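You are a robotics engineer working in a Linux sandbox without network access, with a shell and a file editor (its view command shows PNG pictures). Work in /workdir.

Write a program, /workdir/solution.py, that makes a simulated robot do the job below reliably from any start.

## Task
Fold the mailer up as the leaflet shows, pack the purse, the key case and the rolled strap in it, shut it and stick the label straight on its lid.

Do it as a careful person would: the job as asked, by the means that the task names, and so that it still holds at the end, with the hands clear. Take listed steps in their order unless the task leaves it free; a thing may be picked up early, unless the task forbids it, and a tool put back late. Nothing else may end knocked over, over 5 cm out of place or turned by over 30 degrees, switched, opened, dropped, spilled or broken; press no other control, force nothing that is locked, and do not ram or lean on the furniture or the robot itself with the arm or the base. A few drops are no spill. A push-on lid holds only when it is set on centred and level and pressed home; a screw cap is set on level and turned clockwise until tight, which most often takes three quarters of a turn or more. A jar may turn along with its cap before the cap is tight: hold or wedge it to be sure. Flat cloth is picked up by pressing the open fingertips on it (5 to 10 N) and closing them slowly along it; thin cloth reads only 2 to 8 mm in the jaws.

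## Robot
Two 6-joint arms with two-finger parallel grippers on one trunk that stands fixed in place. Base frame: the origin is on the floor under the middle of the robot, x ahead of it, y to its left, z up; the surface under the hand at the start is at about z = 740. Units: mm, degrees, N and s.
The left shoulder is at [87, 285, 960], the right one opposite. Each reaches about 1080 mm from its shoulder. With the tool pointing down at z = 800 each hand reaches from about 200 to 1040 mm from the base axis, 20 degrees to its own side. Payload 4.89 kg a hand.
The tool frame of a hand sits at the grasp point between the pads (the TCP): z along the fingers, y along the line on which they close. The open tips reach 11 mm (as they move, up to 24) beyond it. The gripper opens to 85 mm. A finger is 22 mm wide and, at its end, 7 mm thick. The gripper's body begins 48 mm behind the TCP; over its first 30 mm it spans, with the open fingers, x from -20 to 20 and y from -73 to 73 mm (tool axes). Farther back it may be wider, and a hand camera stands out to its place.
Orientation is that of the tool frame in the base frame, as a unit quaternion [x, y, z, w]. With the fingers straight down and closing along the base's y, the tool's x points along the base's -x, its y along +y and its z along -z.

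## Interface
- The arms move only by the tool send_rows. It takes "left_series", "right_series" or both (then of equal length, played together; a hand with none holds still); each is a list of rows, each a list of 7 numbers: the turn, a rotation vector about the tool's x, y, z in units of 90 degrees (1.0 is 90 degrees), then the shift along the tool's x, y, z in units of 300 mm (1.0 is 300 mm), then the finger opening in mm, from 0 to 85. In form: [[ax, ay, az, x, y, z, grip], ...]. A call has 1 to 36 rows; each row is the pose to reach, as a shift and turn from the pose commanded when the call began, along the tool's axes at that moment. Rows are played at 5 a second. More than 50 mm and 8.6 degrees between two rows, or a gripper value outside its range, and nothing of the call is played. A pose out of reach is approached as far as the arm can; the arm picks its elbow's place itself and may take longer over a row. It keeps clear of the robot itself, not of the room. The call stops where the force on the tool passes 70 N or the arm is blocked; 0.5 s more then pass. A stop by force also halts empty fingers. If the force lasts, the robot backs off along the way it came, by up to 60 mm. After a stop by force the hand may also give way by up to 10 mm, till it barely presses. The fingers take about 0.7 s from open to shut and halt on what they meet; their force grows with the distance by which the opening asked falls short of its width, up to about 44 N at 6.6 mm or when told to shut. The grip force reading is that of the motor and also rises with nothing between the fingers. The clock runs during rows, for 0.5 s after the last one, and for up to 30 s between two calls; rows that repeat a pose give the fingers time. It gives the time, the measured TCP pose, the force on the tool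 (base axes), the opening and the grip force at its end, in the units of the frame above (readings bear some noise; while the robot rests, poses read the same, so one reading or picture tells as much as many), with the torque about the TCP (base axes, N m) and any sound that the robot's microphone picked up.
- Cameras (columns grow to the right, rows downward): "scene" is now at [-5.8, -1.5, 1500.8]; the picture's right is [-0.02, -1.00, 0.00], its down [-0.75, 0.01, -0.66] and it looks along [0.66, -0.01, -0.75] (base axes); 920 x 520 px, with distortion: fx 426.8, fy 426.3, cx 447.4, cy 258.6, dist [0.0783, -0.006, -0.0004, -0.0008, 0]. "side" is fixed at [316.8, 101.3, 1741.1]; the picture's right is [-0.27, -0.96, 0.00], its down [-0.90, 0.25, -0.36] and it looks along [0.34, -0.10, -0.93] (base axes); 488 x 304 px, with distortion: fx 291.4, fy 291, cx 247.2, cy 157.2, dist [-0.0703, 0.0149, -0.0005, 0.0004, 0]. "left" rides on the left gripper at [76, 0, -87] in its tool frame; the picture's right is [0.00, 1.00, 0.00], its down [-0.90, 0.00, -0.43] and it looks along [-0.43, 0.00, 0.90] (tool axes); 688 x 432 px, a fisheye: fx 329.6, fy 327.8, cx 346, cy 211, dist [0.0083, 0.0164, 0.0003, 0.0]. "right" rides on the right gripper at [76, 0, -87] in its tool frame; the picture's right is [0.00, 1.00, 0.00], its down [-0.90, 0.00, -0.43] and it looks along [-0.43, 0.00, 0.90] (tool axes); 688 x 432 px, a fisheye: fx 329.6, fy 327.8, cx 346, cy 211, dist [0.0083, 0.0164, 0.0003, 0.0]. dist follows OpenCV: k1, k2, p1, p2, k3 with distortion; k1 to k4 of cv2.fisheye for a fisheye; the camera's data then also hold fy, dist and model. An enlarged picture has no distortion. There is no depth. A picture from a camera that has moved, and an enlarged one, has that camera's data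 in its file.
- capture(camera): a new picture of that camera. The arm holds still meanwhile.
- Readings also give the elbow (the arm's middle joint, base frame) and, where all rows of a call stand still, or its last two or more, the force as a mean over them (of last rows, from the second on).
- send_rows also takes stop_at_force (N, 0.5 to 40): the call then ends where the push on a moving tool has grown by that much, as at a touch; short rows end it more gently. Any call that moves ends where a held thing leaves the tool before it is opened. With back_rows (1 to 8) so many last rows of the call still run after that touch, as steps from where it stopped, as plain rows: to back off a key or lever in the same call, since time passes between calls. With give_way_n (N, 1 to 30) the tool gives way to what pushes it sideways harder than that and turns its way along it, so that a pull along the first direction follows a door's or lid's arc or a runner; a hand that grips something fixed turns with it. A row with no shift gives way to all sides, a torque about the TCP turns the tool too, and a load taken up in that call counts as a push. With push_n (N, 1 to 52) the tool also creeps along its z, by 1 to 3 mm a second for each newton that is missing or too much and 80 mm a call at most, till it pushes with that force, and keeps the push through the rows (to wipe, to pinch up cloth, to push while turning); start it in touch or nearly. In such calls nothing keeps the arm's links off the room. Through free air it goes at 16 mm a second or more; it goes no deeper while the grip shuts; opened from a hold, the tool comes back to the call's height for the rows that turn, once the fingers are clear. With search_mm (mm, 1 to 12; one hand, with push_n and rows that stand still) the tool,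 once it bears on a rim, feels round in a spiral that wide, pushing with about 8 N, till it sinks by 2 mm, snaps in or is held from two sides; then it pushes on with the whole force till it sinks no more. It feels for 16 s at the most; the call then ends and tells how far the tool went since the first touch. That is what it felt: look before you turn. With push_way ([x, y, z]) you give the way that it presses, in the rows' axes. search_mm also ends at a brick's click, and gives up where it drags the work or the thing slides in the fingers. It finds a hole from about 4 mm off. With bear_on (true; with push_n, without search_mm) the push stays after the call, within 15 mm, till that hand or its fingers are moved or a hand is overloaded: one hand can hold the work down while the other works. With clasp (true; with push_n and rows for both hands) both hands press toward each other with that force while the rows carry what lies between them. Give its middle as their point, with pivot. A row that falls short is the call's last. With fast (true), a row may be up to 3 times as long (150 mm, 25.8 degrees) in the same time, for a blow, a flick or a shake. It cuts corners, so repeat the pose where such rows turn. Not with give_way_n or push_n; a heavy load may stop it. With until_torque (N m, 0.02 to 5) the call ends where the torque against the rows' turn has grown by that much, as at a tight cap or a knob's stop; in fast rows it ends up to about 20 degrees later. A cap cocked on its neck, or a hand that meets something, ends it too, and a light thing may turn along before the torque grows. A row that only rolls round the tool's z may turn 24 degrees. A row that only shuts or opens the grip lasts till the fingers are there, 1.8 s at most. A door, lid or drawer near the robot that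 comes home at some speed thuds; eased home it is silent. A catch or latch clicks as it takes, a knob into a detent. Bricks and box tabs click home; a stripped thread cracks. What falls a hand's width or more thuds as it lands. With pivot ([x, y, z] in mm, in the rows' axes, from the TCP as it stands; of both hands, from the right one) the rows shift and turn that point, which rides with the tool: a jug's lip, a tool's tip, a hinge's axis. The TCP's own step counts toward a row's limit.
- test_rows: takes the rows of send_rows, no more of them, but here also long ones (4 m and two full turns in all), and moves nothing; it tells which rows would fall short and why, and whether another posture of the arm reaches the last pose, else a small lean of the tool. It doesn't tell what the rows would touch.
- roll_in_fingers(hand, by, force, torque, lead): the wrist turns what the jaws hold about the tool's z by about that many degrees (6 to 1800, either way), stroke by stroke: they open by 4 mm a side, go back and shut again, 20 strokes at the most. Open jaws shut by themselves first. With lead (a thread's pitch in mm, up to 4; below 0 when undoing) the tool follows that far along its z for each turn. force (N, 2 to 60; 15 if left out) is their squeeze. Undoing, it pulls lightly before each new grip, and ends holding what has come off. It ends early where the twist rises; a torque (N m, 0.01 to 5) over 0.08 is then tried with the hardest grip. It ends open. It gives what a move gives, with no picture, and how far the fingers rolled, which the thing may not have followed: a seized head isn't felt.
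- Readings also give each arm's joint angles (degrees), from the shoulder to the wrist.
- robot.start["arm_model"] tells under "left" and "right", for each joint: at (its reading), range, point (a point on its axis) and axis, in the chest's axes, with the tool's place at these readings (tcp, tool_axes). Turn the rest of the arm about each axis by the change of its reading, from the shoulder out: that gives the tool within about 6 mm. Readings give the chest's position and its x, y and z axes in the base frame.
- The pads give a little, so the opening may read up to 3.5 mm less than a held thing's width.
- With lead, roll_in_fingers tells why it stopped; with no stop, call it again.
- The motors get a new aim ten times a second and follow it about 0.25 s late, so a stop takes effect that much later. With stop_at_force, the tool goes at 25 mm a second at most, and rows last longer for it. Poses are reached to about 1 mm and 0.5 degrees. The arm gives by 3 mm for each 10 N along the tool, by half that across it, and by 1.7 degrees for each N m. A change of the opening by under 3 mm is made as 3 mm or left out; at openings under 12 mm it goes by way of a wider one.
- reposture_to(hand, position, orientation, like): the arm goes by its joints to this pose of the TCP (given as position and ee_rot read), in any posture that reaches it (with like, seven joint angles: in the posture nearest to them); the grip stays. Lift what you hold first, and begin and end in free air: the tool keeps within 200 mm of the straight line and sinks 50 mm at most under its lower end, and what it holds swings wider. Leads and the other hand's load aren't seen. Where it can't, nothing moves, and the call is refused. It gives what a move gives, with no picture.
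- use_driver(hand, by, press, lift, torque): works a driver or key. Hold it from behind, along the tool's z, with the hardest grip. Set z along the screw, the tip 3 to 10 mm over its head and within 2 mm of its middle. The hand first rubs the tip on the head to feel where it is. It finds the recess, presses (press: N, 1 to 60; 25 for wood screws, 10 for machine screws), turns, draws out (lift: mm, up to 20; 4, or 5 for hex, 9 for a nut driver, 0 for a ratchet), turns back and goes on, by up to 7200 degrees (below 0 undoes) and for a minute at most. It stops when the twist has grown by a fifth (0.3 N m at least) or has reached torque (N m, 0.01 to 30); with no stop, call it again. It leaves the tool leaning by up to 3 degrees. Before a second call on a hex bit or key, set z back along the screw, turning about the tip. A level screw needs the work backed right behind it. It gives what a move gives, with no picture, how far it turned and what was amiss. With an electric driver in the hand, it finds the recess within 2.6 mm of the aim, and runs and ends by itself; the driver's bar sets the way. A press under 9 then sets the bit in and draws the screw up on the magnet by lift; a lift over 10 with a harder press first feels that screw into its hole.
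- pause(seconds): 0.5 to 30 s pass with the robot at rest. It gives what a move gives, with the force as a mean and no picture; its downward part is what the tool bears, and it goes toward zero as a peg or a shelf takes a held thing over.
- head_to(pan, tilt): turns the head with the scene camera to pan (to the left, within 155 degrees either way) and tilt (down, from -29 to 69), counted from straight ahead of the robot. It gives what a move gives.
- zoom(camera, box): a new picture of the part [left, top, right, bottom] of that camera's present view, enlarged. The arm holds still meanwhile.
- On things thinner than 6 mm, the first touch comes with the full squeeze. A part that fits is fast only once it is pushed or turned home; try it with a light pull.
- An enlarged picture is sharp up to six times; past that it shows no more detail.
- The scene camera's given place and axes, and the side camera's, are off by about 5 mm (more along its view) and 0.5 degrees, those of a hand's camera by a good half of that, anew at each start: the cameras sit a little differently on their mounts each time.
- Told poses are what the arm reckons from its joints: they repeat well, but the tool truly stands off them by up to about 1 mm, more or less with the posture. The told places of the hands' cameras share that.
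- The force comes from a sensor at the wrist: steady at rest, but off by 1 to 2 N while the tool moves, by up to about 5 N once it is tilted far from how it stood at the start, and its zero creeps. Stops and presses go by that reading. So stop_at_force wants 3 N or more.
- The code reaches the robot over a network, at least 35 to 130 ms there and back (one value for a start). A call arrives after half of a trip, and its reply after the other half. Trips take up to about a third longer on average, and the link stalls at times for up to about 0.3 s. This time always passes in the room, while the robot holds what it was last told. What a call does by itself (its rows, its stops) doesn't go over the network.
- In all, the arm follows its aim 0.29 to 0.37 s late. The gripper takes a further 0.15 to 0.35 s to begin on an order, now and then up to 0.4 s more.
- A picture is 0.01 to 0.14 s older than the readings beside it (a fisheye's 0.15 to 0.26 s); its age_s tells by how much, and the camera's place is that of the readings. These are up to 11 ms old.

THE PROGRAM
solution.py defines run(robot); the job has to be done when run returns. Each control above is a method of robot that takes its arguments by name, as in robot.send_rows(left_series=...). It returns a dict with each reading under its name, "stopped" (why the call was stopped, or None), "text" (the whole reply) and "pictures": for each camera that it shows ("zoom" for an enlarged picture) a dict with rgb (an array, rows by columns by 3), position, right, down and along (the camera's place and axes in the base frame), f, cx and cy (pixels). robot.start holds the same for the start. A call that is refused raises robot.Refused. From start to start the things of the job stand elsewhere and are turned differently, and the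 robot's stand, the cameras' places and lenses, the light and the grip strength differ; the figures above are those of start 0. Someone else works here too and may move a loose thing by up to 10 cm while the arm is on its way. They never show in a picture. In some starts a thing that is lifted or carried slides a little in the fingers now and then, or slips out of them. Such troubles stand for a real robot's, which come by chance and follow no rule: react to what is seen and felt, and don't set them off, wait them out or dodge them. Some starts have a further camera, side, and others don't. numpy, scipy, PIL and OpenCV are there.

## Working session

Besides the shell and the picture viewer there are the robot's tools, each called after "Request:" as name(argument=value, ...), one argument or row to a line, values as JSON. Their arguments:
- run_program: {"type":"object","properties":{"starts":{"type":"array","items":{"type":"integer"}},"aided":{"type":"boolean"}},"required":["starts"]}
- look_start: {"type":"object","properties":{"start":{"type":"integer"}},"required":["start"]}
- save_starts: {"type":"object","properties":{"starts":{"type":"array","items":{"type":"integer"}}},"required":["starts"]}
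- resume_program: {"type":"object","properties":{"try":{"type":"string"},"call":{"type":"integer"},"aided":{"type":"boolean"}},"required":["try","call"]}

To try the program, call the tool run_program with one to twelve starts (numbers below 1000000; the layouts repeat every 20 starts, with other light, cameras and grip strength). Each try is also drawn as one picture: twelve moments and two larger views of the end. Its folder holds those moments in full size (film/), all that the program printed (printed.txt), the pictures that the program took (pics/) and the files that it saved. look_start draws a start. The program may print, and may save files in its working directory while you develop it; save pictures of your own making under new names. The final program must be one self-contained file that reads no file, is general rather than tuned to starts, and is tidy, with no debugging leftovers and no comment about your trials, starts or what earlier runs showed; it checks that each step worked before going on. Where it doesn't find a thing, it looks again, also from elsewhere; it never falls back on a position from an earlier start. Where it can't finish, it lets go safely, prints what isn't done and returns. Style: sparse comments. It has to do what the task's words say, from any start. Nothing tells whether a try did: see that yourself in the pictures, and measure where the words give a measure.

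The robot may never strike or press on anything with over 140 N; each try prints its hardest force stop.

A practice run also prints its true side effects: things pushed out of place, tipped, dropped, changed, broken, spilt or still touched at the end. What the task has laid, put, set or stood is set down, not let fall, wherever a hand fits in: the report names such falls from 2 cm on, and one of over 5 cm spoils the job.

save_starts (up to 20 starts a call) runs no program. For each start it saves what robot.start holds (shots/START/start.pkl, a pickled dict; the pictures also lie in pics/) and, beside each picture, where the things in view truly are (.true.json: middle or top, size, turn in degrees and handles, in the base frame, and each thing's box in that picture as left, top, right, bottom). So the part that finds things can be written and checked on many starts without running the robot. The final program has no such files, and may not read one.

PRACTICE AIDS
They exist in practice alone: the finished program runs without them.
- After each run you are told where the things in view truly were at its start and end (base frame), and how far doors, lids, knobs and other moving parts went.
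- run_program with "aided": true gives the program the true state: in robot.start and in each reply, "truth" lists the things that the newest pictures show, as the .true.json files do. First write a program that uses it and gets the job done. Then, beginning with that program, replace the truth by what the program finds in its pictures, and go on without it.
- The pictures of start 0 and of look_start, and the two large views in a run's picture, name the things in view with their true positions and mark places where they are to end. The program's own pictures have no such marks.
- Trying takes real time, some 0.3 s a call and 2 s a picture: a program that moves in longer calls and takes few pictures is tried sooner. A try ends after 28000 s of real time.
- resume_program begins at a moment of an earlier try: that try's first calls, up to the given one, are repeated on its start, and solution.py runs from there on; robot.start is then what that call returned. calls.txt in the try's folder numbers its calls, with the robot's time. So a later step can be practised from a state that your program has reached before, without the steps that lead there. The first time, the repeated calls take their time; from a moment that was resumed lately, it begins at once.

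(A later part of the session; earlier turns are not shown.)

```bash
cd /workdir && sed -n 315,410p src/g_job.py; cat src/f_ways.py
```

```text
        self.carry(self.spot(max(70, 500 - self.edge[0]), wing_way(-1) + wing_way(1), 45, 10))
        self.release()
        self.find_all(self.places)

    # ------------------------------------------------------------ packing

    def resting_height(self, place):
        board = self.places["board"]
        if (np.abs(np.r_[place[:2] - board[:2], 0] @ turn(UP, board[2]))[:2] < (65, 130)).all():
            return BOARD
        return CARD if (np.abs(self.rig.local(place)[0][:2]) < (85, 53)).all() else 0

    def sight(self, item, place, rest, span=110):
        """An item's place as the left hand sees it near where it is expected, and the share of it that fits."""
        shape = prism(item.outline, rest + 2.5, rest + item.height)
        view = self.eyes.zoom("left", placed(place, [[0, 0, rest]]), max(span, 60))
        rough = search(view, item.colour, shape, place, span, np.arange(-180, 0, 6), 2.5, rest + 10)[0]
        return refine(view, item.colour, [shape], rough, (5, 4, 3))

    def lies_packed(self, name):
        shift, yaw = self.rig.local(self.places[name])
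        return (np.abs(ITEMS[name].outline @ turn(UP, yaw)[:2, :2].T + shift[:2]) < (88, 56)).all()

    def jaw_room(self, name, place):
        """Clearance between the other things and an item with the open fingers round it."""
        item = ITEMS[name]
        yaw = self.rig.place[2] if item.turn is None else place[2] + item.turn
        span = np.vstack([oblong(item.opening + 26, 30) @ turn(UP, yaw - place[2])[:2, :2].T, item.outline])
        blocks = [(self.places[n], (*ITEMS[n].outline.max(0), 20)) for n in ITEMS if n != name and n in self.places]
        blocks += [(self.rig.place, (120, 80, 60))]
        blocks += [(self.places["board"], (65, 130, BOARD))] * (self.resting_height(place) == 0)
        return clearance(placed(place, np.c_[span, 0 * span[:, 0]]), blocks)

    def drag(self, name, goal, R, height):
        """Slides an item under the shut fingertips."""
        rig = self.rig
        at = rig.local(self.places[name])[0]
        rig.go("left", (GATE + UP * 55, stance(), 0), (at + UP * 110, R), (at + UP * height,))
        rig.go("left", (at + UP * 10,), stop_at_force=3)
        rig.go("left", *STILL, ([*goal[:2], rig.tip("left")[2]],), (None,), step=6, push_n=4, push_way=-UP)
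        rig.lift("left", 110)
        self.find_all(self.places)

    def free(self, name):
        """Deals with a fallen item that leans on the box's wall, or lies on the table with no room for the fingers."""
        rig, place = self.rig, self.places[name]
        at, now = rig.local(place)[0], self.jaw_room(name, place)
        if self.resting_height(place) == CARD:
            rig.go("right", self.aside(1))
            rig.press("right", 92, 0, stance(90, 30), 15, LID_TOP + 2)
            self.drag(name, np.multiply(ITEMS[name].spot, 0.7), stance(-90, -10, -15), 85)
        elif self.resting_height(place) == 0 and now < 3:
            for shift in sorted(grid(*[np.r_[-96:97:8]] * 2, 0).reshape(-1, 3), key=np.linalg.norm):
                if self.jaw_room(name, place + shift) > 12 and self.jaw_room(name, place + shift / 2) > now - 4:
                    return self.drag(name, rig.local(place + shift)[0], stance(*np.sign(at[0]) * np.r_[90, 15]), 45)

    def grasp(self, name, depth):
        """Takes an item with the left fingertips at `depth` over its underside."""
        rig, item, place = self.rig, ITEMS[name], self.places[name]

        def pose(rise):
            shift, yaw = rig.local(place)
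            spin = 0 if item.turn is None else wrap(yaw + item.turn, 180)
            return shift + UP * (self.resting_height(place) + depth + rise), turn(UP, spin) @ stance(0, 0, item.lean)

        for _ in range(3):
            rig.go("left", (*pose(85), item.opening), *STILL[1:])
            before, (place, share) = place, self.sight(item, place, self.resting_height(place))
            check(share > 0.4, f"the {name} isn't where it was")
            if np.linalg.norm(place[:2] - before[:2]) < 12:
                break
        rig.go("left", pose(55), pose(25))
        check(not rig.go("left", pose(0), stop_at_force=8), f"the fingers came down on the {name}")
        rig.go("left", (None, None, item.width - 9), *STILL)
        check(abs(rig.width("left") - item.width + 2) < 6, f"the {name} isn't between the fingers")

    def bring(self, name, *waypoints, **options):
        stopped = self.rig.go("left", *waypoints, carrying=True, **options) or ""
        check("held thing" not in stopped and self.rig.width("left") > ITEMS[name].width - 8,
              f"the {name} slipped from the fingers")

    def put_in(self, name):
        rig, item = self.rig, ITEMS[name]
        R, depth = stance(0, 0, item.lean), 6 - 0.04 * item.lean
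        over = np.array([item.spot[0] * 0.7, -14, 90])
        rig.go("left", (GATE + UP * 55, R))
        self.grasp(name, depth)
        home, grasp = rig.tip("left"), rig.attitude("left")
        self.bring(name, (home + UP * 30,), ([*home[:2], 90],), (GATE, R), (over,), *STILL[1:])
        held, share = self.sight(item, np.r_[placed(rig.place, over)[:2], 0], over[2] - depth, 45)
        slide = rig.local(held)[0] - over
        slide *= [0, share > 0.3 and abs(slide[1]) > 6, 0]
        # Tilting about the outer edge sets that edge down first and keeps the hand off the side wall.
        T = turn([0, 1, 0], item.tilt)
        edge = np.array([item.spot[0] + np.sign(item.tilt) * (item.width / 2 - 4), item.spot[1], CARD])
        to = edge + T @ ([*item.spot, depth + CARD] - edge) - [0, max(slide[1], -5), 0]


# ---------------------------------------------------------------- the ways of the fingertips

WALLS = {"front": 90, "back": 90}
ERECT = {**WALLS, **{f"{side} {part}": 90 for side in SIDE.values()
                     for part in ("front ear", "back ear", "outer", "top", "inner")}}
LID_TOP = 56.3


def sweep(name, hinge, angles, at, R, folds=None, **contact):
    """Follows a panel round a crease; `at` and `R` may depend on the angle."""
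    def get(value, angle):
        return value(angle) if callable(value) else value
    return [(touching(name, {**(folds or {}), hinge: a}, get(at, a), get(R, a), **contact), get(R, a)) for a in angles]


def about_back(angle, point):
    crease = np.array([0, 54, CARD / 2])
    return crease + turn([-1, 0, 0], angle) @ (point - crease)


def under(start, rise):
    """From beyond the table's edge to just under the card that overhangs it."""
    p, R = start
    return [(p + [0, -36, rise], R, 0), (p + [0, -32, 0], R), (p + [0, 0, -5], R)]


def floor_way(angle):
    R = stance(0, -10 + angle / 6, -36 + angle / 5)
    return about_back(angle, touching("front", {}, (55, -97), turn([1, 0, 0], angle) @ R)), R


def front_way():
    return sweep("front", "front", np.r_[0:146:8, 151], (50, -97),
                 lambda a: stance(0, np.interp(a, [0, 90], [-10, 8]),
                                  np.interp(a, [0, 90, 110, 160], [-36, -40, -40, -25])))


def back_way():
    """Under the raised lid's right side, over the top and down to the back wall itself."""
    rise = sweep("tuck", "back", np.r_[28:131:6], lambda a: (np.interp(a, [40, 90], [64, 50]), 232), stance(0, 40),
                 also=("lid", "right wing"))
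    for f in np.arange(1, 9) / 8:
        rise += sweep("back", "back", [128], (50 - 50 * f, 232 - 134 * f), stance(0, 40 - 25 * f, 22 * f),
                      also=("lid", "tuck", "right wing"))
    return rise + sweep("back", "back", np.r_[134:155:5], (0, 98), stance(0, 15, 22))


def low_on_ear(name, folds, R, height, out):
    u, v = np.sign(NET[name][3][0])
    up = height
    for _ in range(3):
        tip = touching(name, folds, (u * out, v * (54 + up)), R)
        up += height - tip[2]
    return tip, R


def front_ear_way(s):
    name = SIDE[s] + " front ear"
    way = [low_on_ear(name, {**WALLS, name: a}, stance(0, 6 * s), 14, 125) for a in np.r_[-32:171:12.5, 175]]
    p, R = way[0]
    return [(p + [s * 50, -10, 80], R, 0), (p + [s * 20, -10, 0], R), *way, *way[-3:7:-2],
            (way[8][0] + [s * 10, 0, 65], R)]


def back_ear_way(s, back):
    """Pushing low keeps the back wall upright; the wrist leans out to pass the wing."""
    name, knots = SIDE[s] + " back ear", [-10, 15, 35, 60, 90, 140]
    way = [low_on_ear(name, {"back": back, name: a},
                      stance(0, s * np.interp(a, knots, [41, 41, 38, 24, 8, 6]),
                             np.interp(a, knots, [8, -3, -15, -23, -18, -13])),
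                      np.interp(a, [60, 140], [12, 7.5]), np.interp(a, [30, 70], [128, 126]))
           for a in np.r_[-7:171:12.5, 178]]
    p, R = way[0]
    return [([s * 175, 30, 100], R), *[(p + d, R) for d in ([s * 32, 24, 60], [s * 15, 24, 12], [0, 24, 0])],
            *way, *way[-3:4:-2], (way[5][0] + [s * 20, -20, 60], way[5][1])]


def raise_way(s):
    way = sweep(SIDE[s] + " inner", SIDE[s] + " outer", np.r_[0:91:7.5, 94],
                lambda a: (s * np.interp(a, [0, 60], [175, 189]), np.interp(a, [0, 60], [-37, -39])),
                lambda a: stance(0, s * np.interp(a, [0, 60], [-12, 0]), np.interp(a, [0, 60], [-36, -40])))
    return [*under(way[0], 70), *way, *way[-3:4:-2], (way[4][0] + [s * 20, -40, 10], way[4][1])]


def roll_way(s):
    """The outer finger stands the side up and tips its inner wall over the ears."""
    side, way = SIDE[s], []
    for outer, over in [(a, 0) for a in range(30, 91, 10)] + [(90, a) for a in range(10, 101, 10)]:
        folds = {side + " outer": outer, side + " top": 0.55 * over, side + " inner": 0.45 * over}
        a, grip = np.radians(outer), np.interp(outer, [40, 80], [15, 55])
        at = s * (207 - 13 * np.sin(a) + 10 * np.cos(a)), np.interp(outer, [60, 90], [-10, -5])
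        way.append((touching(side + " inner", folds, at, stance(), grip, finger=s), stance(), grip))
    return [(way[0][0] + [s * 5, -60, 10], stance(), 15), (way[0][0] + [s * 5, 0, 0], stance()), *way]


def astride(s, gap, lean, depth, grip=None, out=94.8):
    """Jaws round a side wall, the outer pad on its top edge at `depth` from the tip."""
    R = stance(0, s * lean)
    return np.array([s * out, -3, 56]) + R[:, 2] * depth + s * R[:, 1] * gap / 2, R, grip or gap


def on_tuck(angle, back=0):
    """Jaws on the tuck flap. The lid yields backward as the flap comes down, which keeps the wrist off the table."""
    lid = np.interp(angle, [45, 92], [0, -11])
    R = turn([1, 0, 0], lid + angle) @ stance(90, 40)
    return on_panel("tuck", {**ERECT, "lid": lid, "tuck": angle}, 35, 229) - R[:, 2] * back, R


def wing_way(s):
    knots = [-10, 45, 90, 135, 175]
    return sweep(SIDE[s] + " wing", SIDE[s] + " wing", np.r_[-10:167:12, 172], (s * 117, 156),
                 lambda a: stance(0, s * np.interp(a, knots, [12, 25, 33, 29, 22]),
                                  np.interp(a, knots, [18, 10, -4, -25, -36])), ERECT)


def shut_way():
    """One finger bears on the lid, the other curls the tuck in behind the front wall."""
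    way, knots = [], [-3, 0, 15, 30, 45, 50, 55, 62, 70]
    for lid in np.r_[-3, 0:71:5]:
        tuck = np.interp(lid, knots, [42, 50, 68, 86, 106, 114, 117, 117, 111])
        R = stance(90, 0, np.interp(lid, knots, [14, 14, 14, 10, 0, -4, -9, -15, -22]))
        gap = np.interp(lid, [0, 45], [-1, -4.2])
        way.append((touching("tuck", {**ERECT, "lid": lid, "tuck": tuck}, (0, 242.6), R, 40, 1, gap), R, 40))
    return way


def on_lid(angle, lean, along, grip):
    R = stance(90, 0, lean)
    return touching("lid", {**ERECT, "lid": angle}, (0, 109 + along), R, grip, -1), R, grip


def level(tilt, skew=0):
    """Fingers along +v and `tilt` below level, one above the other."""
    return turn([1, 0, 0], -tilt) @ turn(UP, skew) @ stance(90, 0, -90)


def swept(way):
    """Points that a shut hand passes through on a way."""
    body = [[x, y, -d] for x, y, d in ((0, 62, 100), (0, -62, 100), (-57, 20, 104), (-57, -20, 104), (0, 38, 125),
                                       (0, -38, 125), (100, 13, 104), (100, -13, 104))]
    hand = np.vstack([finger_points(0, 1)[2::12], finger_points(0, -1)[2::12], finger_points(0, 1)[8::36],
                      finger_points(0, -1)[8::36], body])
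    return np.vstack([hand @ R.T + tip for tip, R, *_ in way])


def card_points(folds):
    return np.vstack(mailer(folds)([0, 0, 0], UP * 9999))[::3] - UP * TABLE
```

```bash
cd /workdir && cat src/d_view.py src/e_eyes.py
```

```text
# ---------------------------------------------------------------- pictures

# log(red / green) and log(blue / green) of the colours on the table
HUES = {"grey": (0, 0), "green": (-0.38, -0.24), "teal": (-0.5, 0.08), "wood": (0.12, -0.27), "tan": (0.31, -0.55),
        "orange": (0.62, -0.62), "red": (0.9, -0.2), "blue": (-0.27, 0.36)}


class View:
    """A picture with its camera."""

    def __init__(self, picture, tint=(0.0, 0.0)):
        self.rgb, self.tint = picture["rgb"], np.float32(tint)
        self.position = np.array(picture["position"], float)
        self.axes = np.array([picture[k] for k in ("right", "down", "along")], float)
        self.focal = np.array([picture["f"], picture.get("fy") or picture["f"]], float)
        self.centre = np.array([picture["cx"], picture["cy"]], float)
        self.dist, self.fisheye = picture.get("dist"), picture.get("model") == "fisheye"
        self.maps = {}

    def corrected(self, fix):
        """The view with its camera shifted (mm) and turned (degrees) in its own axes."""
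        view = copy.copy(self)
        view.position = self.position + fix[:3] @ self.axes
        view.axes = cv2.Rodrigues(np.radians(fix[3:]))[0] @ self.axes
        return view

    def project(self, points):
        d = (np.asarray(points, float) - self.position) @ self.axes.T
        k = self.dist
        if self.fisheye:
            r = np.hypot(d[..., 0], d[..., 1]) + 1e-9
            t = np.arctan2(r, d[..., 2])
            q = d[..., :2] * (t * (1 + k[0] * t ** 2 + k[1] * t ** 4 + k[2] * t ** 6 + k[3] * t ** 8) / r)[..., None]
        else:
            q = d[..., :2] / np.maximum(d[..., 2:], 1.0)
            if k is not None:
                a, b = q[..., 0], q[..., 1]
                r2 = np.minimum(a * a + b * b, 4)
                s = 1 + k[0] * r2 + k[1] * r2 ** 2 + k[4] * r2 ** 3
                q = np.stack([a * s + 2 * k[2] * a * b + k[3] * (r2 + 2 * a * a),
                              b * s + k[2] * (r2 + 2 * b * b) + 2 * k[3] * a * b], -1)
        return q * self.focal + self.centre

    def sample(self, points, image):
        return pick(image, self.project(points))

    def chroma(self):
        level = np.log(cv2.GaussianBlur(self.rgb.astype(np.float32), (0, 0), 0.7) + 15)
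        return level[..., ::2] - level[..., 1:2] - self.tint

    def likeness(self, colour):
        """0 to 1 for each pixel."""
        if colour not in self.maps:
            if colour == "white":
                level = self.rgb.min(2).astype(np.float32)
                like = (level / np.percentile(level, 99.7) - 0.55) / 0.3
            else:
                own = np.float32(HUES[colour])
                off = self.chroma() - own
                like = np.min([1 + off @ (own - h) / np.sum((own - h) ** 2)
                               for h in np.float32([h for k, h in HUES.items() if k != colour])], 0)
            self.maps[colour] = np.clip(like, 0, 1).astype(np.float32)
        return self.maps[colour]


def pick(image, pixels):
    """Values of an image at an array of pixel places; zero outside it."""
    q = np.clip(pixels, -9, 9999).astype(np.float32)
    out = cv2.remap(image, q if q.ndim == 3 else q.reshape(1, -1, 2), None, cv2.INTER_LINEAR)
    return out.reshape(q.shape[:-1] + out.shape[2:])


def grid(xs, ys, z):
    X, Y = np.meshgrid(xs, ys, indexing="ij")
    return np.stack([X, Y, np.full(X.shape, float(z))], -1)


def paint(shape, outlines):
    mask = np.zeros(shape[:2], np.uint8)
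    for outline in outlines:
        cv2.fillPoly(mask, [np.int32(np.clip(outline, -9999, 9999) * 8)], 1, shift=3)
    return mask


# ---------------------------------------------------------------- shapes, and finding them

def beaded(outline, pitch=3.0):
    """Points along a closed outline."""
    outline = np.array(outline, float)
    return np.vstack([np.linspace(a, b, int(np.linalg.norm(b - a) / pitch) + 1, endpoint=False)
                      for a, b in zip(outline, np.roll(outline, -1, 0))])


def oblong(long, wide, radius=0.1):
    arc = np.radians(np.linspace(0, 90, 7 if radius > 1 else 1))
    return beaded([(s * (long / 2 - radius) + radius * np.cos(a + n * np.pi / 2),
                    t * (wide / 2 - radius) + radius * np.sin(a + n * np.pi / 2))
                   for n, (s, t) in enumerate([(1, 1), (-1, 1), (-1, -1), (1, -1)]) for a in arc], 2.0)


RIMS = {name: beaded(panel[3]) for name, panel in NET.items()}


def placed(place, points):
    return np.asarray(points, float) @ turn(UP, place[2]).T + [place[0], place[1], TABLE]


def prism(outline, *heights):
    """A shape gives its faces in the base frame for a place (x, y, yaw) and an eye."""
    faces = [np.c_[outline, np.full(len(outline), h)] for h in heights]
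    return lambda place, eye: [placed(place, face) for face in faces]


def mailer(folds, free=(), panels=tuple(NET)):
    """The green faces of the mailer; the angles of the free folds follow x, y and yaw in the place."""
    def faces(place, eye):
        now = {**folds, **dict(zip(free, place[3:]))}
        Q, origin = turn(UP, place[2]), placed(place, [0, 0, 0])
        out = []
        for name in panels:
            P, t = panel_pose(name, now)
            P, t = Q @ P, Q @ t + origin
            out.append(RIMS[name] @ P[:, :2].T + t + P[:, 2] * np.sign((eye - t) @ P[:, 2]) * CARD / 2)
        return out
    return faces


def search(view, colour, shape, around, span, yaws, step, height):
    """The place within `span` at which a shape's silhouette best covers a colour, and its score (up to 1)."""
    def cast(faces):
        z = TABLE + height - view.position[2]
        return [(view.position + (f - view.position) * z / (f[:, 2:] - view.position[2]))[:, :2] - around[:2]
                for f in faces]

    outlines = [cast(shape([*around[:2], yaw, *around[3:]], view.position)) for yaw in yaws]
    half = int(max(np.abs(f).max() for faces in outlines for f in faces) / step) + 5
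    xs, ys = (np.arange(-n, n + 1) * step for n in (np.broadcast_to(span, 2) / step).astype(int) + half)
    top = view.sample(grid(around[0] + xs, around[1] + ys, TABLE + height), view.likeness(colour))
    best = (None, -1)
    for yaw, faces in zip(yaws, outlines):
        body = paint((2 * half + 1,) * 2, [f[:, ::-1] / step + half for f in faces])
        band = cv2.dilate(body, np.ones((7, 7), np.uint8)) - body
        scores = cv2.matchTemplate(top, np.float32(body / body.sum() - band / band.sum()), cv2.TM_CCORR)
        _, score, _, (j, i) = cv2.minMaxLoc(scores)
        if score > best[1]:
            best = (np.array([around[0] + xs[i + half], around[1] + ys[j + half], yaw, *around[3:]]), score)
    return best


def find_edges(view, colour, faces, reach):
    """Pairs silhouette points with the colour's edges within `reach` mm. Gives the misfit (mm) as a function of
    the view and the faces, and the number of points looked at."""
    outlines = [view.project(f) for f in faces]
    mask = paint(view.rgb.shape, outlines)
    normals = []
    for q in outlines:
        along = np.roll(q, -1, 0) - np.roll(q, 1, 0)
        across = along[:, ::-1] * [1, -1] / (np.linalg.norm(along, axis=1, keepdims=True) + 1e-9)
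        normals.append(across * np.sign(np.sum(across * (q - q.mean(0)))))
    q, normals = np.vstack(outlines), np.vstack(normals)
    scale = view.focal[0] / np.linalg.norm(faces[0].mean(0) - view.position)
    wide, far = max(2, int(1.2 * scale)), int(reach * scale) + 1
    free = ~pick(mask, q[:, None] + normals[:, None] * np.arange(2, 2 * wide + 3)[:, None]).any(1)
    shown = ((q > 2 * wide) & (q < np.array(mask.shape[::-1]) - 2 * wide)).all(1)
    chosen = np.flatnonzero(free & shown)
    if not len(chosen):
        return (lambda view, faces: np.zeros(0)), 1
    steps = np.arange(-far - wide, far + wide + 1)
    sums = np.cumsum(pick(view.likeness(colour), q[chosen, None] + normals[chosen, None] * steps[:, None]), 1)
    drop = (2 * sums[:, wide:-wide] - sums[:, :-2 * wide] - sums[:, 2 * wide:]) / wide
    offsets = steps[wide:-wide] + 0.5
    peak = np.argmax(drop * (1 - 0.3 * np.abs(offsets) / far), 1)
    weight = np.maximum(drop - 0.6 * drop[np.arange(len(peak)), peak, None], 0)
    weight *= np.abs(np.arange(len(offsets)) - peak[:, None]) <= wide
    good = (drop[np.arange(len(peak)), peak] > 0.35) & (peak > 0) & (peak < len(offsets) - 1)
    kept = chosen[good]
    targets = q[kept] + normals[kept] * (weight[good] @ offsets / weight[good].sum(1))[:, None]
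    return (lambda view, faces: np.sum((view.project(np.vstack(faces)[kept]) - targets) * normals[kept], 1) / scale,
            len(chosen))


def solve(errors, x, pull, soft):
    """Robust least squares; `pull` draws each unknown toward zero."""
    for _ in range(2):
        now = errors(x)
        slopes = np.array([errors(x + d) - now for d in np.eye(len(x)) * 0.01]).T / 0.01
        step = np.zeros(len(x))
        for ease in (8, 4, 2, 1, 1, 1):
            weighted = slopes.T / (1 + ((now + slopes @ step) / (soft * ease)) ** 2)
            step = -np.linalg.solve(weighted @ slopes + np.diag(pull ** 2), weighted @ now + pull ** 2 * x)
        x = x + step
    return x


def refine(view, colour, shapes, place, reaches=(8, 3, 2)):
    """Fits the silhouettes of shapes to a colour's edges. Gives their place and the share of them that fits."""
    def errors(at):
        return np.concatenate([misfit(view, shape(at, view.position)) for shape, misfit in zip(shapes, misfits)])

    place = np.array(place, float)
    for reach in reaches:
        misfits, counts = zip(*(find_edges(view, colour, shape(place, view.position), reach) for shape in shapes))
        place += solve(lambda d: errors(place + d), 0 * place, 0 * place + 0.1, reach / 3)
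    return place, np.sum(np.abs(errors(place)) < 1.2) / sum(counts)


def fold_angle(view, place, folds, name):
    """The angle at which a panel's brown cut edge shows, or None."""
    scale = view.focal[0] / np.linalg.norm(placed(place, UP) - view.position)
    redness = cv2.GaussianBlur(view.chroma()[..., 0], (0, 0), 0.6 * scale)
    lines = cv2.morphologyEx(redness, cv2.MORPH_TOPHAT, np.ones((2 * int(3 * scale) + 1,) * 2, np.uint8))
    lines = cv2.GaussianBlur(np.minimum(lines, 0.4), (0, 0), scale)
    rim = RIMS[name]
    along = np.roll(rim, -1, 0) - rim
    rim = rim[(np.abs(along[:, 0]) > np.abs(along[:, 1])) & (np.abs(rim[:, 1]) > abs(rim[:, 1].mean()))]
    angles = np.arange(-40, 130, 2)
    poses = [panel_pose(name, {**folds, name: angle}) for angle in angles]
    scores = [view.sample(placed(place, rim @ P[:, :2].T + t), lines).mean() for P, t in poses]
    return angles[np.argmax(scores)] if max(scores) > 0.07 else None


def lid_angle(view, place, folds):
    """The angle at which the lid best fills the green of a view from the side."""
    def misfit(angle):
        faces = mailer({**folds, "lid": angle, "tuck": np.interp(angle, [62, 70], [48, 92])})(place, view.position)
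        return np.abs(paint(view.rgb.shape, map(view.project, faces)) - view.likeness("green")).mean()
    return min(range(-9, 91, 3), key=misfit)


class Eyes:
    """Takes pictures, with each camera's mounting error and colour cast taken out."""

    def __init__(self, rig):
        self.rig = rig
        self.fix = {c: np.zeros(6) for c in ("scene", *HANDS)}
        self.tint = {c: np.zeros(2) for c in self.fix}
        self.whole = {c: View(rig.robot.start["pictures"][c]) for c in self.fix}
        self.mount = {}
        for hand in HANDS:
            p, R = rig.measured(hand)
            self.mount[hand] = R.T @ (self.whole[hand].position - p), self.whole[hand].axes @ R

    def taken(self, camera, reply, key):
        self.rig.note(reply)
        return View(reply["pictures"][key], self.tint[camera]).corrected(self.fix[camera])

    def capture(self, camera):
        reply = self.rig.robot.capture(camera=camera)
        self.whole[camera] = View(reply["pictures"][camera])
        return self.taken(camera, reply, camera)

    def zoom(self, camera, points, margin=20):
        """An enlarged picture of some points in the base frame."""
        whole = self.whole[camera]
        if camera in HANDS:
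            p, R = self.rig.measured(camera)
            whole.position, whole.axes = p + R @ self.mount[camera][0], self.mount[camera][1] @ R.T
        around = np.vstack([np.asarray(points) + d for d in np.r_[np.eye(3), -np.eye(3)] * margin])
        q, size = whole.corrected(self.fix[camera]).project(around), np.array(whole.rgb.shape[1::-1])
        low = np.clip(q.min(0), 0, size - 40)
        box = [int(x) for x in (*low, *np.clip(q.max(0), low + 40, size))]
        return self.taken(camera, self.rig.robot.zoom(camera=camera, box=box), "zoom")

    def balance(self, camera, view, bare):
        """Takes the colour at most of some points on the table as grey."""
        hues = view.sample(bare.reshape(-1, 3), view.chroma())
        hues = hues[hues.any(1)]
        gaps = np.abs(hues - np.median(hues, 0)).max(1)
        self.tint[camera] = view.tint + np.median(hues[gaps <= np.median(gaps)], 0)
        view.tint, view.maps = np.float32(self.tint[camera]), {}

    def calibrate(self, looks, place):
        """Fits the mounting errors to views of the flat blank. False where the views disagree."""
        blank, eye, n = mailer({}), looks[0][1].position, len(looks)
        own = [list(self.fix).index(camera) for camera, _ in looks]
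        # Unknowns: a small error for each look, one for each mount, the blank's place and each look's edge blur.
        doubt = np.array([[0.6] * 3 + [0.08] * 3] * n + [[5, 5, 8] + [0.5] * 3] + [[2.5] * 3 + [0.3] * 3] * 2)

        def unpack(x):
            fixes = x[:doubt.size].reshape(-1, 6) * doubt
            views = [view.corrected(fixes[i] + fixes[n + own[i]]) for i, (_, view) in enumerate(looks)]
            return views, blank(place + x[doubt.size:-n], eye), fixes[n:]

        def errors(x):
            views, faces, _ = unpack(x)
            return np.concatenate([misfit(view, faces) + blur for view, misfit, blur in zip(views, misfits, x[-n:])])

        x = np.zeros(doubt.size + 3 + n)
        misfits = []
        for _, view in looks:
            rough = search(view, "green", blank, place, 48, place[2] + np.r_[-4:5:2], 3, CARD)[0]
            rough = refine(view, "green", [blank], rough, (8, 6))[0]
            misfits.append(find_edges(view, "green", blank(rough, eye), 7)[0])
        for soft, reach in ((2, 6), (2, 3), (0.8, 3)):
            x = solve(errors, x, np.r_[np.ones(doubt.size), np.full(3 + n, 0.01)], soft)
            views, faces, fixes = unpack(x)
            misfits, counts = zip(*(find_edges(view, "green", faces, reach) for view in views))
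        shares = [np.sum(np.abs(misfit(view, faces) + blur) < 1) / count
                  for view, misfit, count, blur in zip(views, misfits, counts, x[-n:])]
        if min(shares) < 0.45 or np.abs(x[:doubt.size]).max() > 4.5:
            return False
        for camera, fix in zip(self.fix, fixes):
            self.fix[camera] = self.fix[camera] + fix
        return True


def table_edge(view, xs, ys):
    """The near edge of the table top as (x where y is 0, slope)."""
    level = np.log(cv2.cvtColor(view.rgb, cv2.COLOR_RGB2GRAY) + np.float32(5))
    best = (-np.inf, None)
    for slope in np.arange(-0.07, 0.07, 0.003):
        points = grid(xs, ys - ys.mean(), TABLE)
        points[..., 0] += slope * points[..., 1]
        across = view.sample(points + [0, ys.mean(), 0], level)
        rise = np.median(across[4:] - across[:-4], axis=1)
        if rise.max() > best[0]:
            best = (rise.max(), (xs[rise.argmax() + 2] - slope * ys.mean(), slope))
    return best[1]
```

```bash
cd /workdir && cat dev/devkit.py; echo ------; cat dev/extra.py; echo -----; cat dev/roll.py dev/sum.py dev/mont.py
```

```text
import time, pickle, base64, sys, zlib, traceback
np.set_printoptions(precision=1, suppress=True, linewidth=200)
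def mtip(r, h):
    p, R = r.measured(h); return r.axes.T @ (p + R[:, 2] * tip_reach(r.grip[h]) - r.origin)
LOG = open('log.txt', 'w')
def log(*a): print(*a, file=LOG, flush=True)
class Counted:
    def __init__(s, robot, n=0): s.r, s.n, s.start, s.Refused, s.truth, s.peak = robot, n, robot.start, robot.Refused, {}, 0
    def __getattr__(s, k):
        def call(**kw):
            s.n += 1
            out = getattr(s.r, k)(**kw)
            if 'truth' in out and k in ('zoom', 'capture'): s.truth = {t['name']: t for t in out['truth']}; TRUTHS.append((s.n, k, kw.get('camera'), s.truth))
            for l in out['text'].split('\n'):
                if l.startswith('heard') or 'short' in l or (k == 'send_rows' and out.get('stopped') and 'stopped' in l.lower() and not l.startswith('stops so')): log(f'    #{s.n} >', l[:230 if 'short' in l else 90])
            return out
        return call
TRUTHS, LOOKS = [], []
SHARE = [0]
_refine = refine
def refine(*a, **k):
    out = _refine(*a, **k); SHARE[0] = max(SHARE[0], out[1]); return out
_fold_angle = fold_angle
def fold_angle(*a):
    out = _fold_angle(*a); log('  angle', a[-1], out); return out
_lid_angle = lid_angle
def lid_angle(*a):
    out = _lid_angle(*a); log('  angle lid', out); return out
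def peek(job, tag, cams=('scene',), keys=('lid', 'tuck', 'back wall', 'front wall')):
    rig = job.rig; T = {}
    for c in cams:
        job.eyes.zoom(c, placed(rig.place, [[0, 0, 60]]), 110); T.update(job.robot.truth)
    job.robot.truth = T
    log(tag, 'box', true_local(job, 'mailer'), *[f"{h[0].upper()}{mtip(rig, h)}F{rig.force(h)}w{rig.width(h):.1f}" for h in HANDS], hinges({k: v for k, v in T.items() if any(x in k for x in keys)}))
def true_local(job, name):
    t = job.robot.truth.get(name)
    if not t: return None
    sh, yaw = job.rig.local(np.array([*t['centre'][:2], t['yaw']])); return np.r_[sh[:2], t['centre'][2] - TABLE, yaw, t.get('tilt', 0)]
_sight = Job.sight
def sight(self, item, place, rest, *a):
    out = _sight(self, item, place, rest, *a); name = [k for k, v in ITEMS.items() if v is item][0]; sh, yaw = self.rig.local(out[0])
    log(f'  sight#{self.robot.n} {name} rest{rest:.0f}', np.r_[sh[:2], yaw], f'sh{out[1]:.2f} true', true_local(self, name), 'from', self.rig.local(place)[0][:2]); return out
Job.sight = sight
_sl = Job.sight_label
def sight_label(self, *a):
    out = _sl(self, *a); log(f'  label#{self.robot.n} {a[0]}', out[0][:2], f'{out[1]:.1f} sh{out[2]:.2f} true', true_local(self, 'label')); return out
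Job.sight_label = sight_label
_print = print
def print(*a, **k):
    if 'file' not in k: log(*a)
    _print(*a, **k)
def ab(n): return ''.join(w[0] for w in n.split()[1:]) if n != 'mailer lid' else 'lid'
def hinges(T): return ' '.join(f"{ab(n)}={t['now']:.0f}" for n, t in sorted(T.items()) if 'now' in t and abs(t['now']) > 1.6)
_look = Job.look
def look(self):
    free = [n for n in ("front", "back", "left outer", "right outer", "tuck") if n in self.folds and n not in self.locked]
    SHARE[0] = 0
    try: return _look(self)
    finally:
        T = self.robot.truth; m = T.get('mailer'); r = self.rig
        err = np.r_[-r.local(np.array([*m['centre'][:2], m['yaw']]))[0][:2], wrap(r.place[2] - m['yaw'])] if m else ''
        LOOKS.append(dict(n=self.robot.n, step=STEP[0], folds=dict(self.folds), place=r.place, free=free, truth=T, fix=dict(self.eyes.fix), tint=dict(self.eyes.tint), npic=len(TRUTHS)))
        log(f"  look#{self.robot.n} {sys._getframe(1).f_code.co_name} {r.place} err{err} sh{SHARE[0]:.2f}", *[f'{k[0]}~{self.folds[k]:.0f}' for k in free], f"t{m['tilt']}" if m and m['tilt'] else '', '|', hinges(T))
Job.look = look
_move = Rig.move
def move(self, paths, **kw):
    try: return _move(self, paths, **kw)
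    finally:
        f = sys._getframe(1)
        while f.f_code.co_name in ('go', 'shift', 'bear', 'press', 'lift', 'in_table_frame', 'bring'): f = f.f_back
        print(f"#{self.robot.n} t{self.reply['clock']:.0f} {f.f_code.co_name}:{f.f_lineno}", *[f"{h[0].upper()}{mtip(self, h).round()}F{self.force(h)}w{self.width(h):.1f}" for h in paths], file=MOVES, flush=True)
Rig.move = move
MOVES = open('moves.txt', 'w')
STEP = [0]; STATES = {}
def freeze(job):
    d = {k: v for k, v in job.__dict__.items() if k not in ('robot', 'rig', 'eyes')}
    r = {k: v for k, v in job.rig.__dict__.items() if k != 'robot'}; r['reply'] = {k: v for k, v in r['reply'].items() if k not in ('pictures', 'truth', 'arm_model')}
    e = {k: v for k, v in job.eyes.__dict__.items() if k not in ('rig', 'whole')}
    w = {c: ({k: x for k, x in v.__dict__.items() if k not in ('rgb', 'maps')}, v.rgb.shape) for c, v in job.eyes.whole.items()}
    return pickle.dumps((job.robot.n, d, r, e, w))
def thaw(robot, blob):
    n, d, r, e, w = pickle.loads(blob)
    job, rig, eyes = Job.__new__(Job), Rig.__new__(Rig), Eyes.__new__(Eyes)
    robot = Counted(robot, n); job.skew = None; job.__dict__.update(d, robot=robot, rig=rig, eyes=eyes); rig.__dict__.update(r, robot=robot); eyes.__dict__.update(e, rig=rig, whole={})
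    for c, (x, shape) in w.items():
        v = eyes.whole[c] = View.__new__(View); v.__dict__.update(x, rgb=np.zeros(shape, np.uint8), maps={})
    return job
RESUME, LAST = None, 99
def run(robot):
    first, job = (RESUME[0], thaw(robot, zlib.decompress(base64.b64decode(RESUME[1])))) if RESUME else (0, Job(Counted(robot)))
    try:
        for i, (name, step, *args) in enumerate(job.steps()):
            if i < first: continue
            STEP[0] = i; STATES[i] = freeze(job)
            if i > LAST: break
            log(f"== {i} {name} call {job.robot.n} t{job.rig.reply['clock']:.0f}")
            if not job.attempt(name, step, *args): log('GAVE UP'); break
        else: log('DONE', job.rig.reply['clock'])
    except Exception as e:
        log('TROUBLE', job.robot.n, repr(e), traceback.format_exc().split('\n')[-5:-2] if not isinstance(e, Trouble) else '')
        job.eyes.zoom('scene', placed(job.rig.place, [[0, 20, 50]]), 200); log(hinges(job.robot.truth))
    finally:
        pickle.dump(dict(states=STATES, looks=LOOKS, truths=TRUTHS), open('dev.pkl', 'wb'))
------

def pk(job, tag, s=1):
    rig = job.rig
    job.eyes.zoom('scene', placed(rig.place, [[s * 40, 0, 25]]), 90); T = dict(job.robot.truth)
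    h = HAND[s]
    log(tag, f"{mtip(rig, h)}F{rig.force(h)}w{rig.width(h):.1f} c{rig.clicks}", ' '.join(f"{ab(n)}={t['now']:.1f}" for n, t in sorted(T.items()) if 'now' in t and ('left' not in n) and 'lid' not in n and 'tuck' not in n))
def stand_back(self, s):
    self.hold(-s)
    R = stance(0, 25 * s)
    for end, hold in ((92, 0), (92, 5), (96, 0), (96, 5), (100, 5)):
        way = sweep(SIDE[s] + " wing", "back", np.r_[min(self.folds["back"], 85) - 15:end:6, end], (s * 114, 180), R)
        out = way[0][0] + [s * 55, 0, 10]
        self.rig.go(HAND[s], ([s * 175, 20, 125], R), (out,), *way, (None,), (None,))
        if hold: self.rig.wait(hold)
        peek(self, f'at {end} {hold}', keys=('mailer',)); log('    tilt', self.robot.truth['mailer'].get('tilt'))
        self.rig.go(HAND[s], *way[-3::-2], (out,), ([s * 175, 20, 125],), self.aside(s))
        self.look()
    self.rig.wait(30); self.look()
Job.stand_back = stand_back
-----
import glob,re,sys
for d in sorted(sum([glob.glob(f'runs/{a}_*') for a in sys.argv[1:]],[])):
    try: M=open(d+'/moves.txt').read().split('\n')
    except: continue
    L=[l for l in M if ' roll_in:' in l]
    if not L: continue
    lo=min(int(re.search(r'roll_in:(\d+)',l).group(1)) for l in L)
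    out=''
    for l in L:
        n=int(re.search(r'roll_in:(\d+)',l).group(1))-lo
        m=re.search(r'([LR])\[([^\]]*)\]F\[([^\]]*)\]w([\d.]+)',l)
        p=[float(x) for x in m.group(2).split()]; f=[float(x) for x in m.group(3).split()]
        if n==0: out+=' |'+m.group(1)
        if n in (1,3,5,8): out+=f" {abs(p[0]):.0f},{p[2]:.0f}:{f[0]*(1 if m.group(1)=='R' else -1):.0f},{f[2]:.0f}w{float(m.group(4)):.0f}"
    print(d[5:].replace('start',''),out)
import sys,glob,re
for d in sorted(glob.glob(f'/workdir/runs/{sys.argv[1]}_*')):
    T=open(d+'/log.txt').read(); L=T.split('\n'); E=[[abs(float(x)) for x in m.split()] for m in re.findall(r'err\[([^\]]*)\]','\n'.join(L[3:]))]
    print('##',d.split('/')[-1],'err',[max(c) for c in zip(*E)],'share',min(re.findall(r'look.* sh([\d.]+)',T) or ['-']),'|',' '.join(re.findall(r"angle .* (\w+)",T)))
    step=''
    for i,l in enumerate(L):
        if l.startswith('=='): step=l
        if re.search('TROUBLE|GAVE|DONE|thud|Trying|Taking|limit|blocked'+('|'+sys.argv[2] if len(sys.argv)>2 else ''),l): print(' ',step[3:5],re.sub(r' +',' ',l)[:200])
import sys
from PIL import Image, ImageDraw
out=sys.argv[1]; cols=int(sys.argv[2]); w=int(sys.argv[3]); fs=sys.argv[4:]
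ims=[Image.open(f).convert('RGB') for f in fs]
ims=[i.resize((w,int(i.height*w/i.width)),Image.LANCZOS) for i in ims]
h=max(i.height for i in ims)
W=Image.new('RGB',(cols*w,h*((len(ims)+cols-1)//cols)))
for k,i in enumerate(ims):
    ImageDraw.Draw(i).text((3,3),fs[k].split('/')[-1],fill=(255,255,0))
    W.paste(i,((k%cols)*w,(k//cols)*h))
W.save(out)
```

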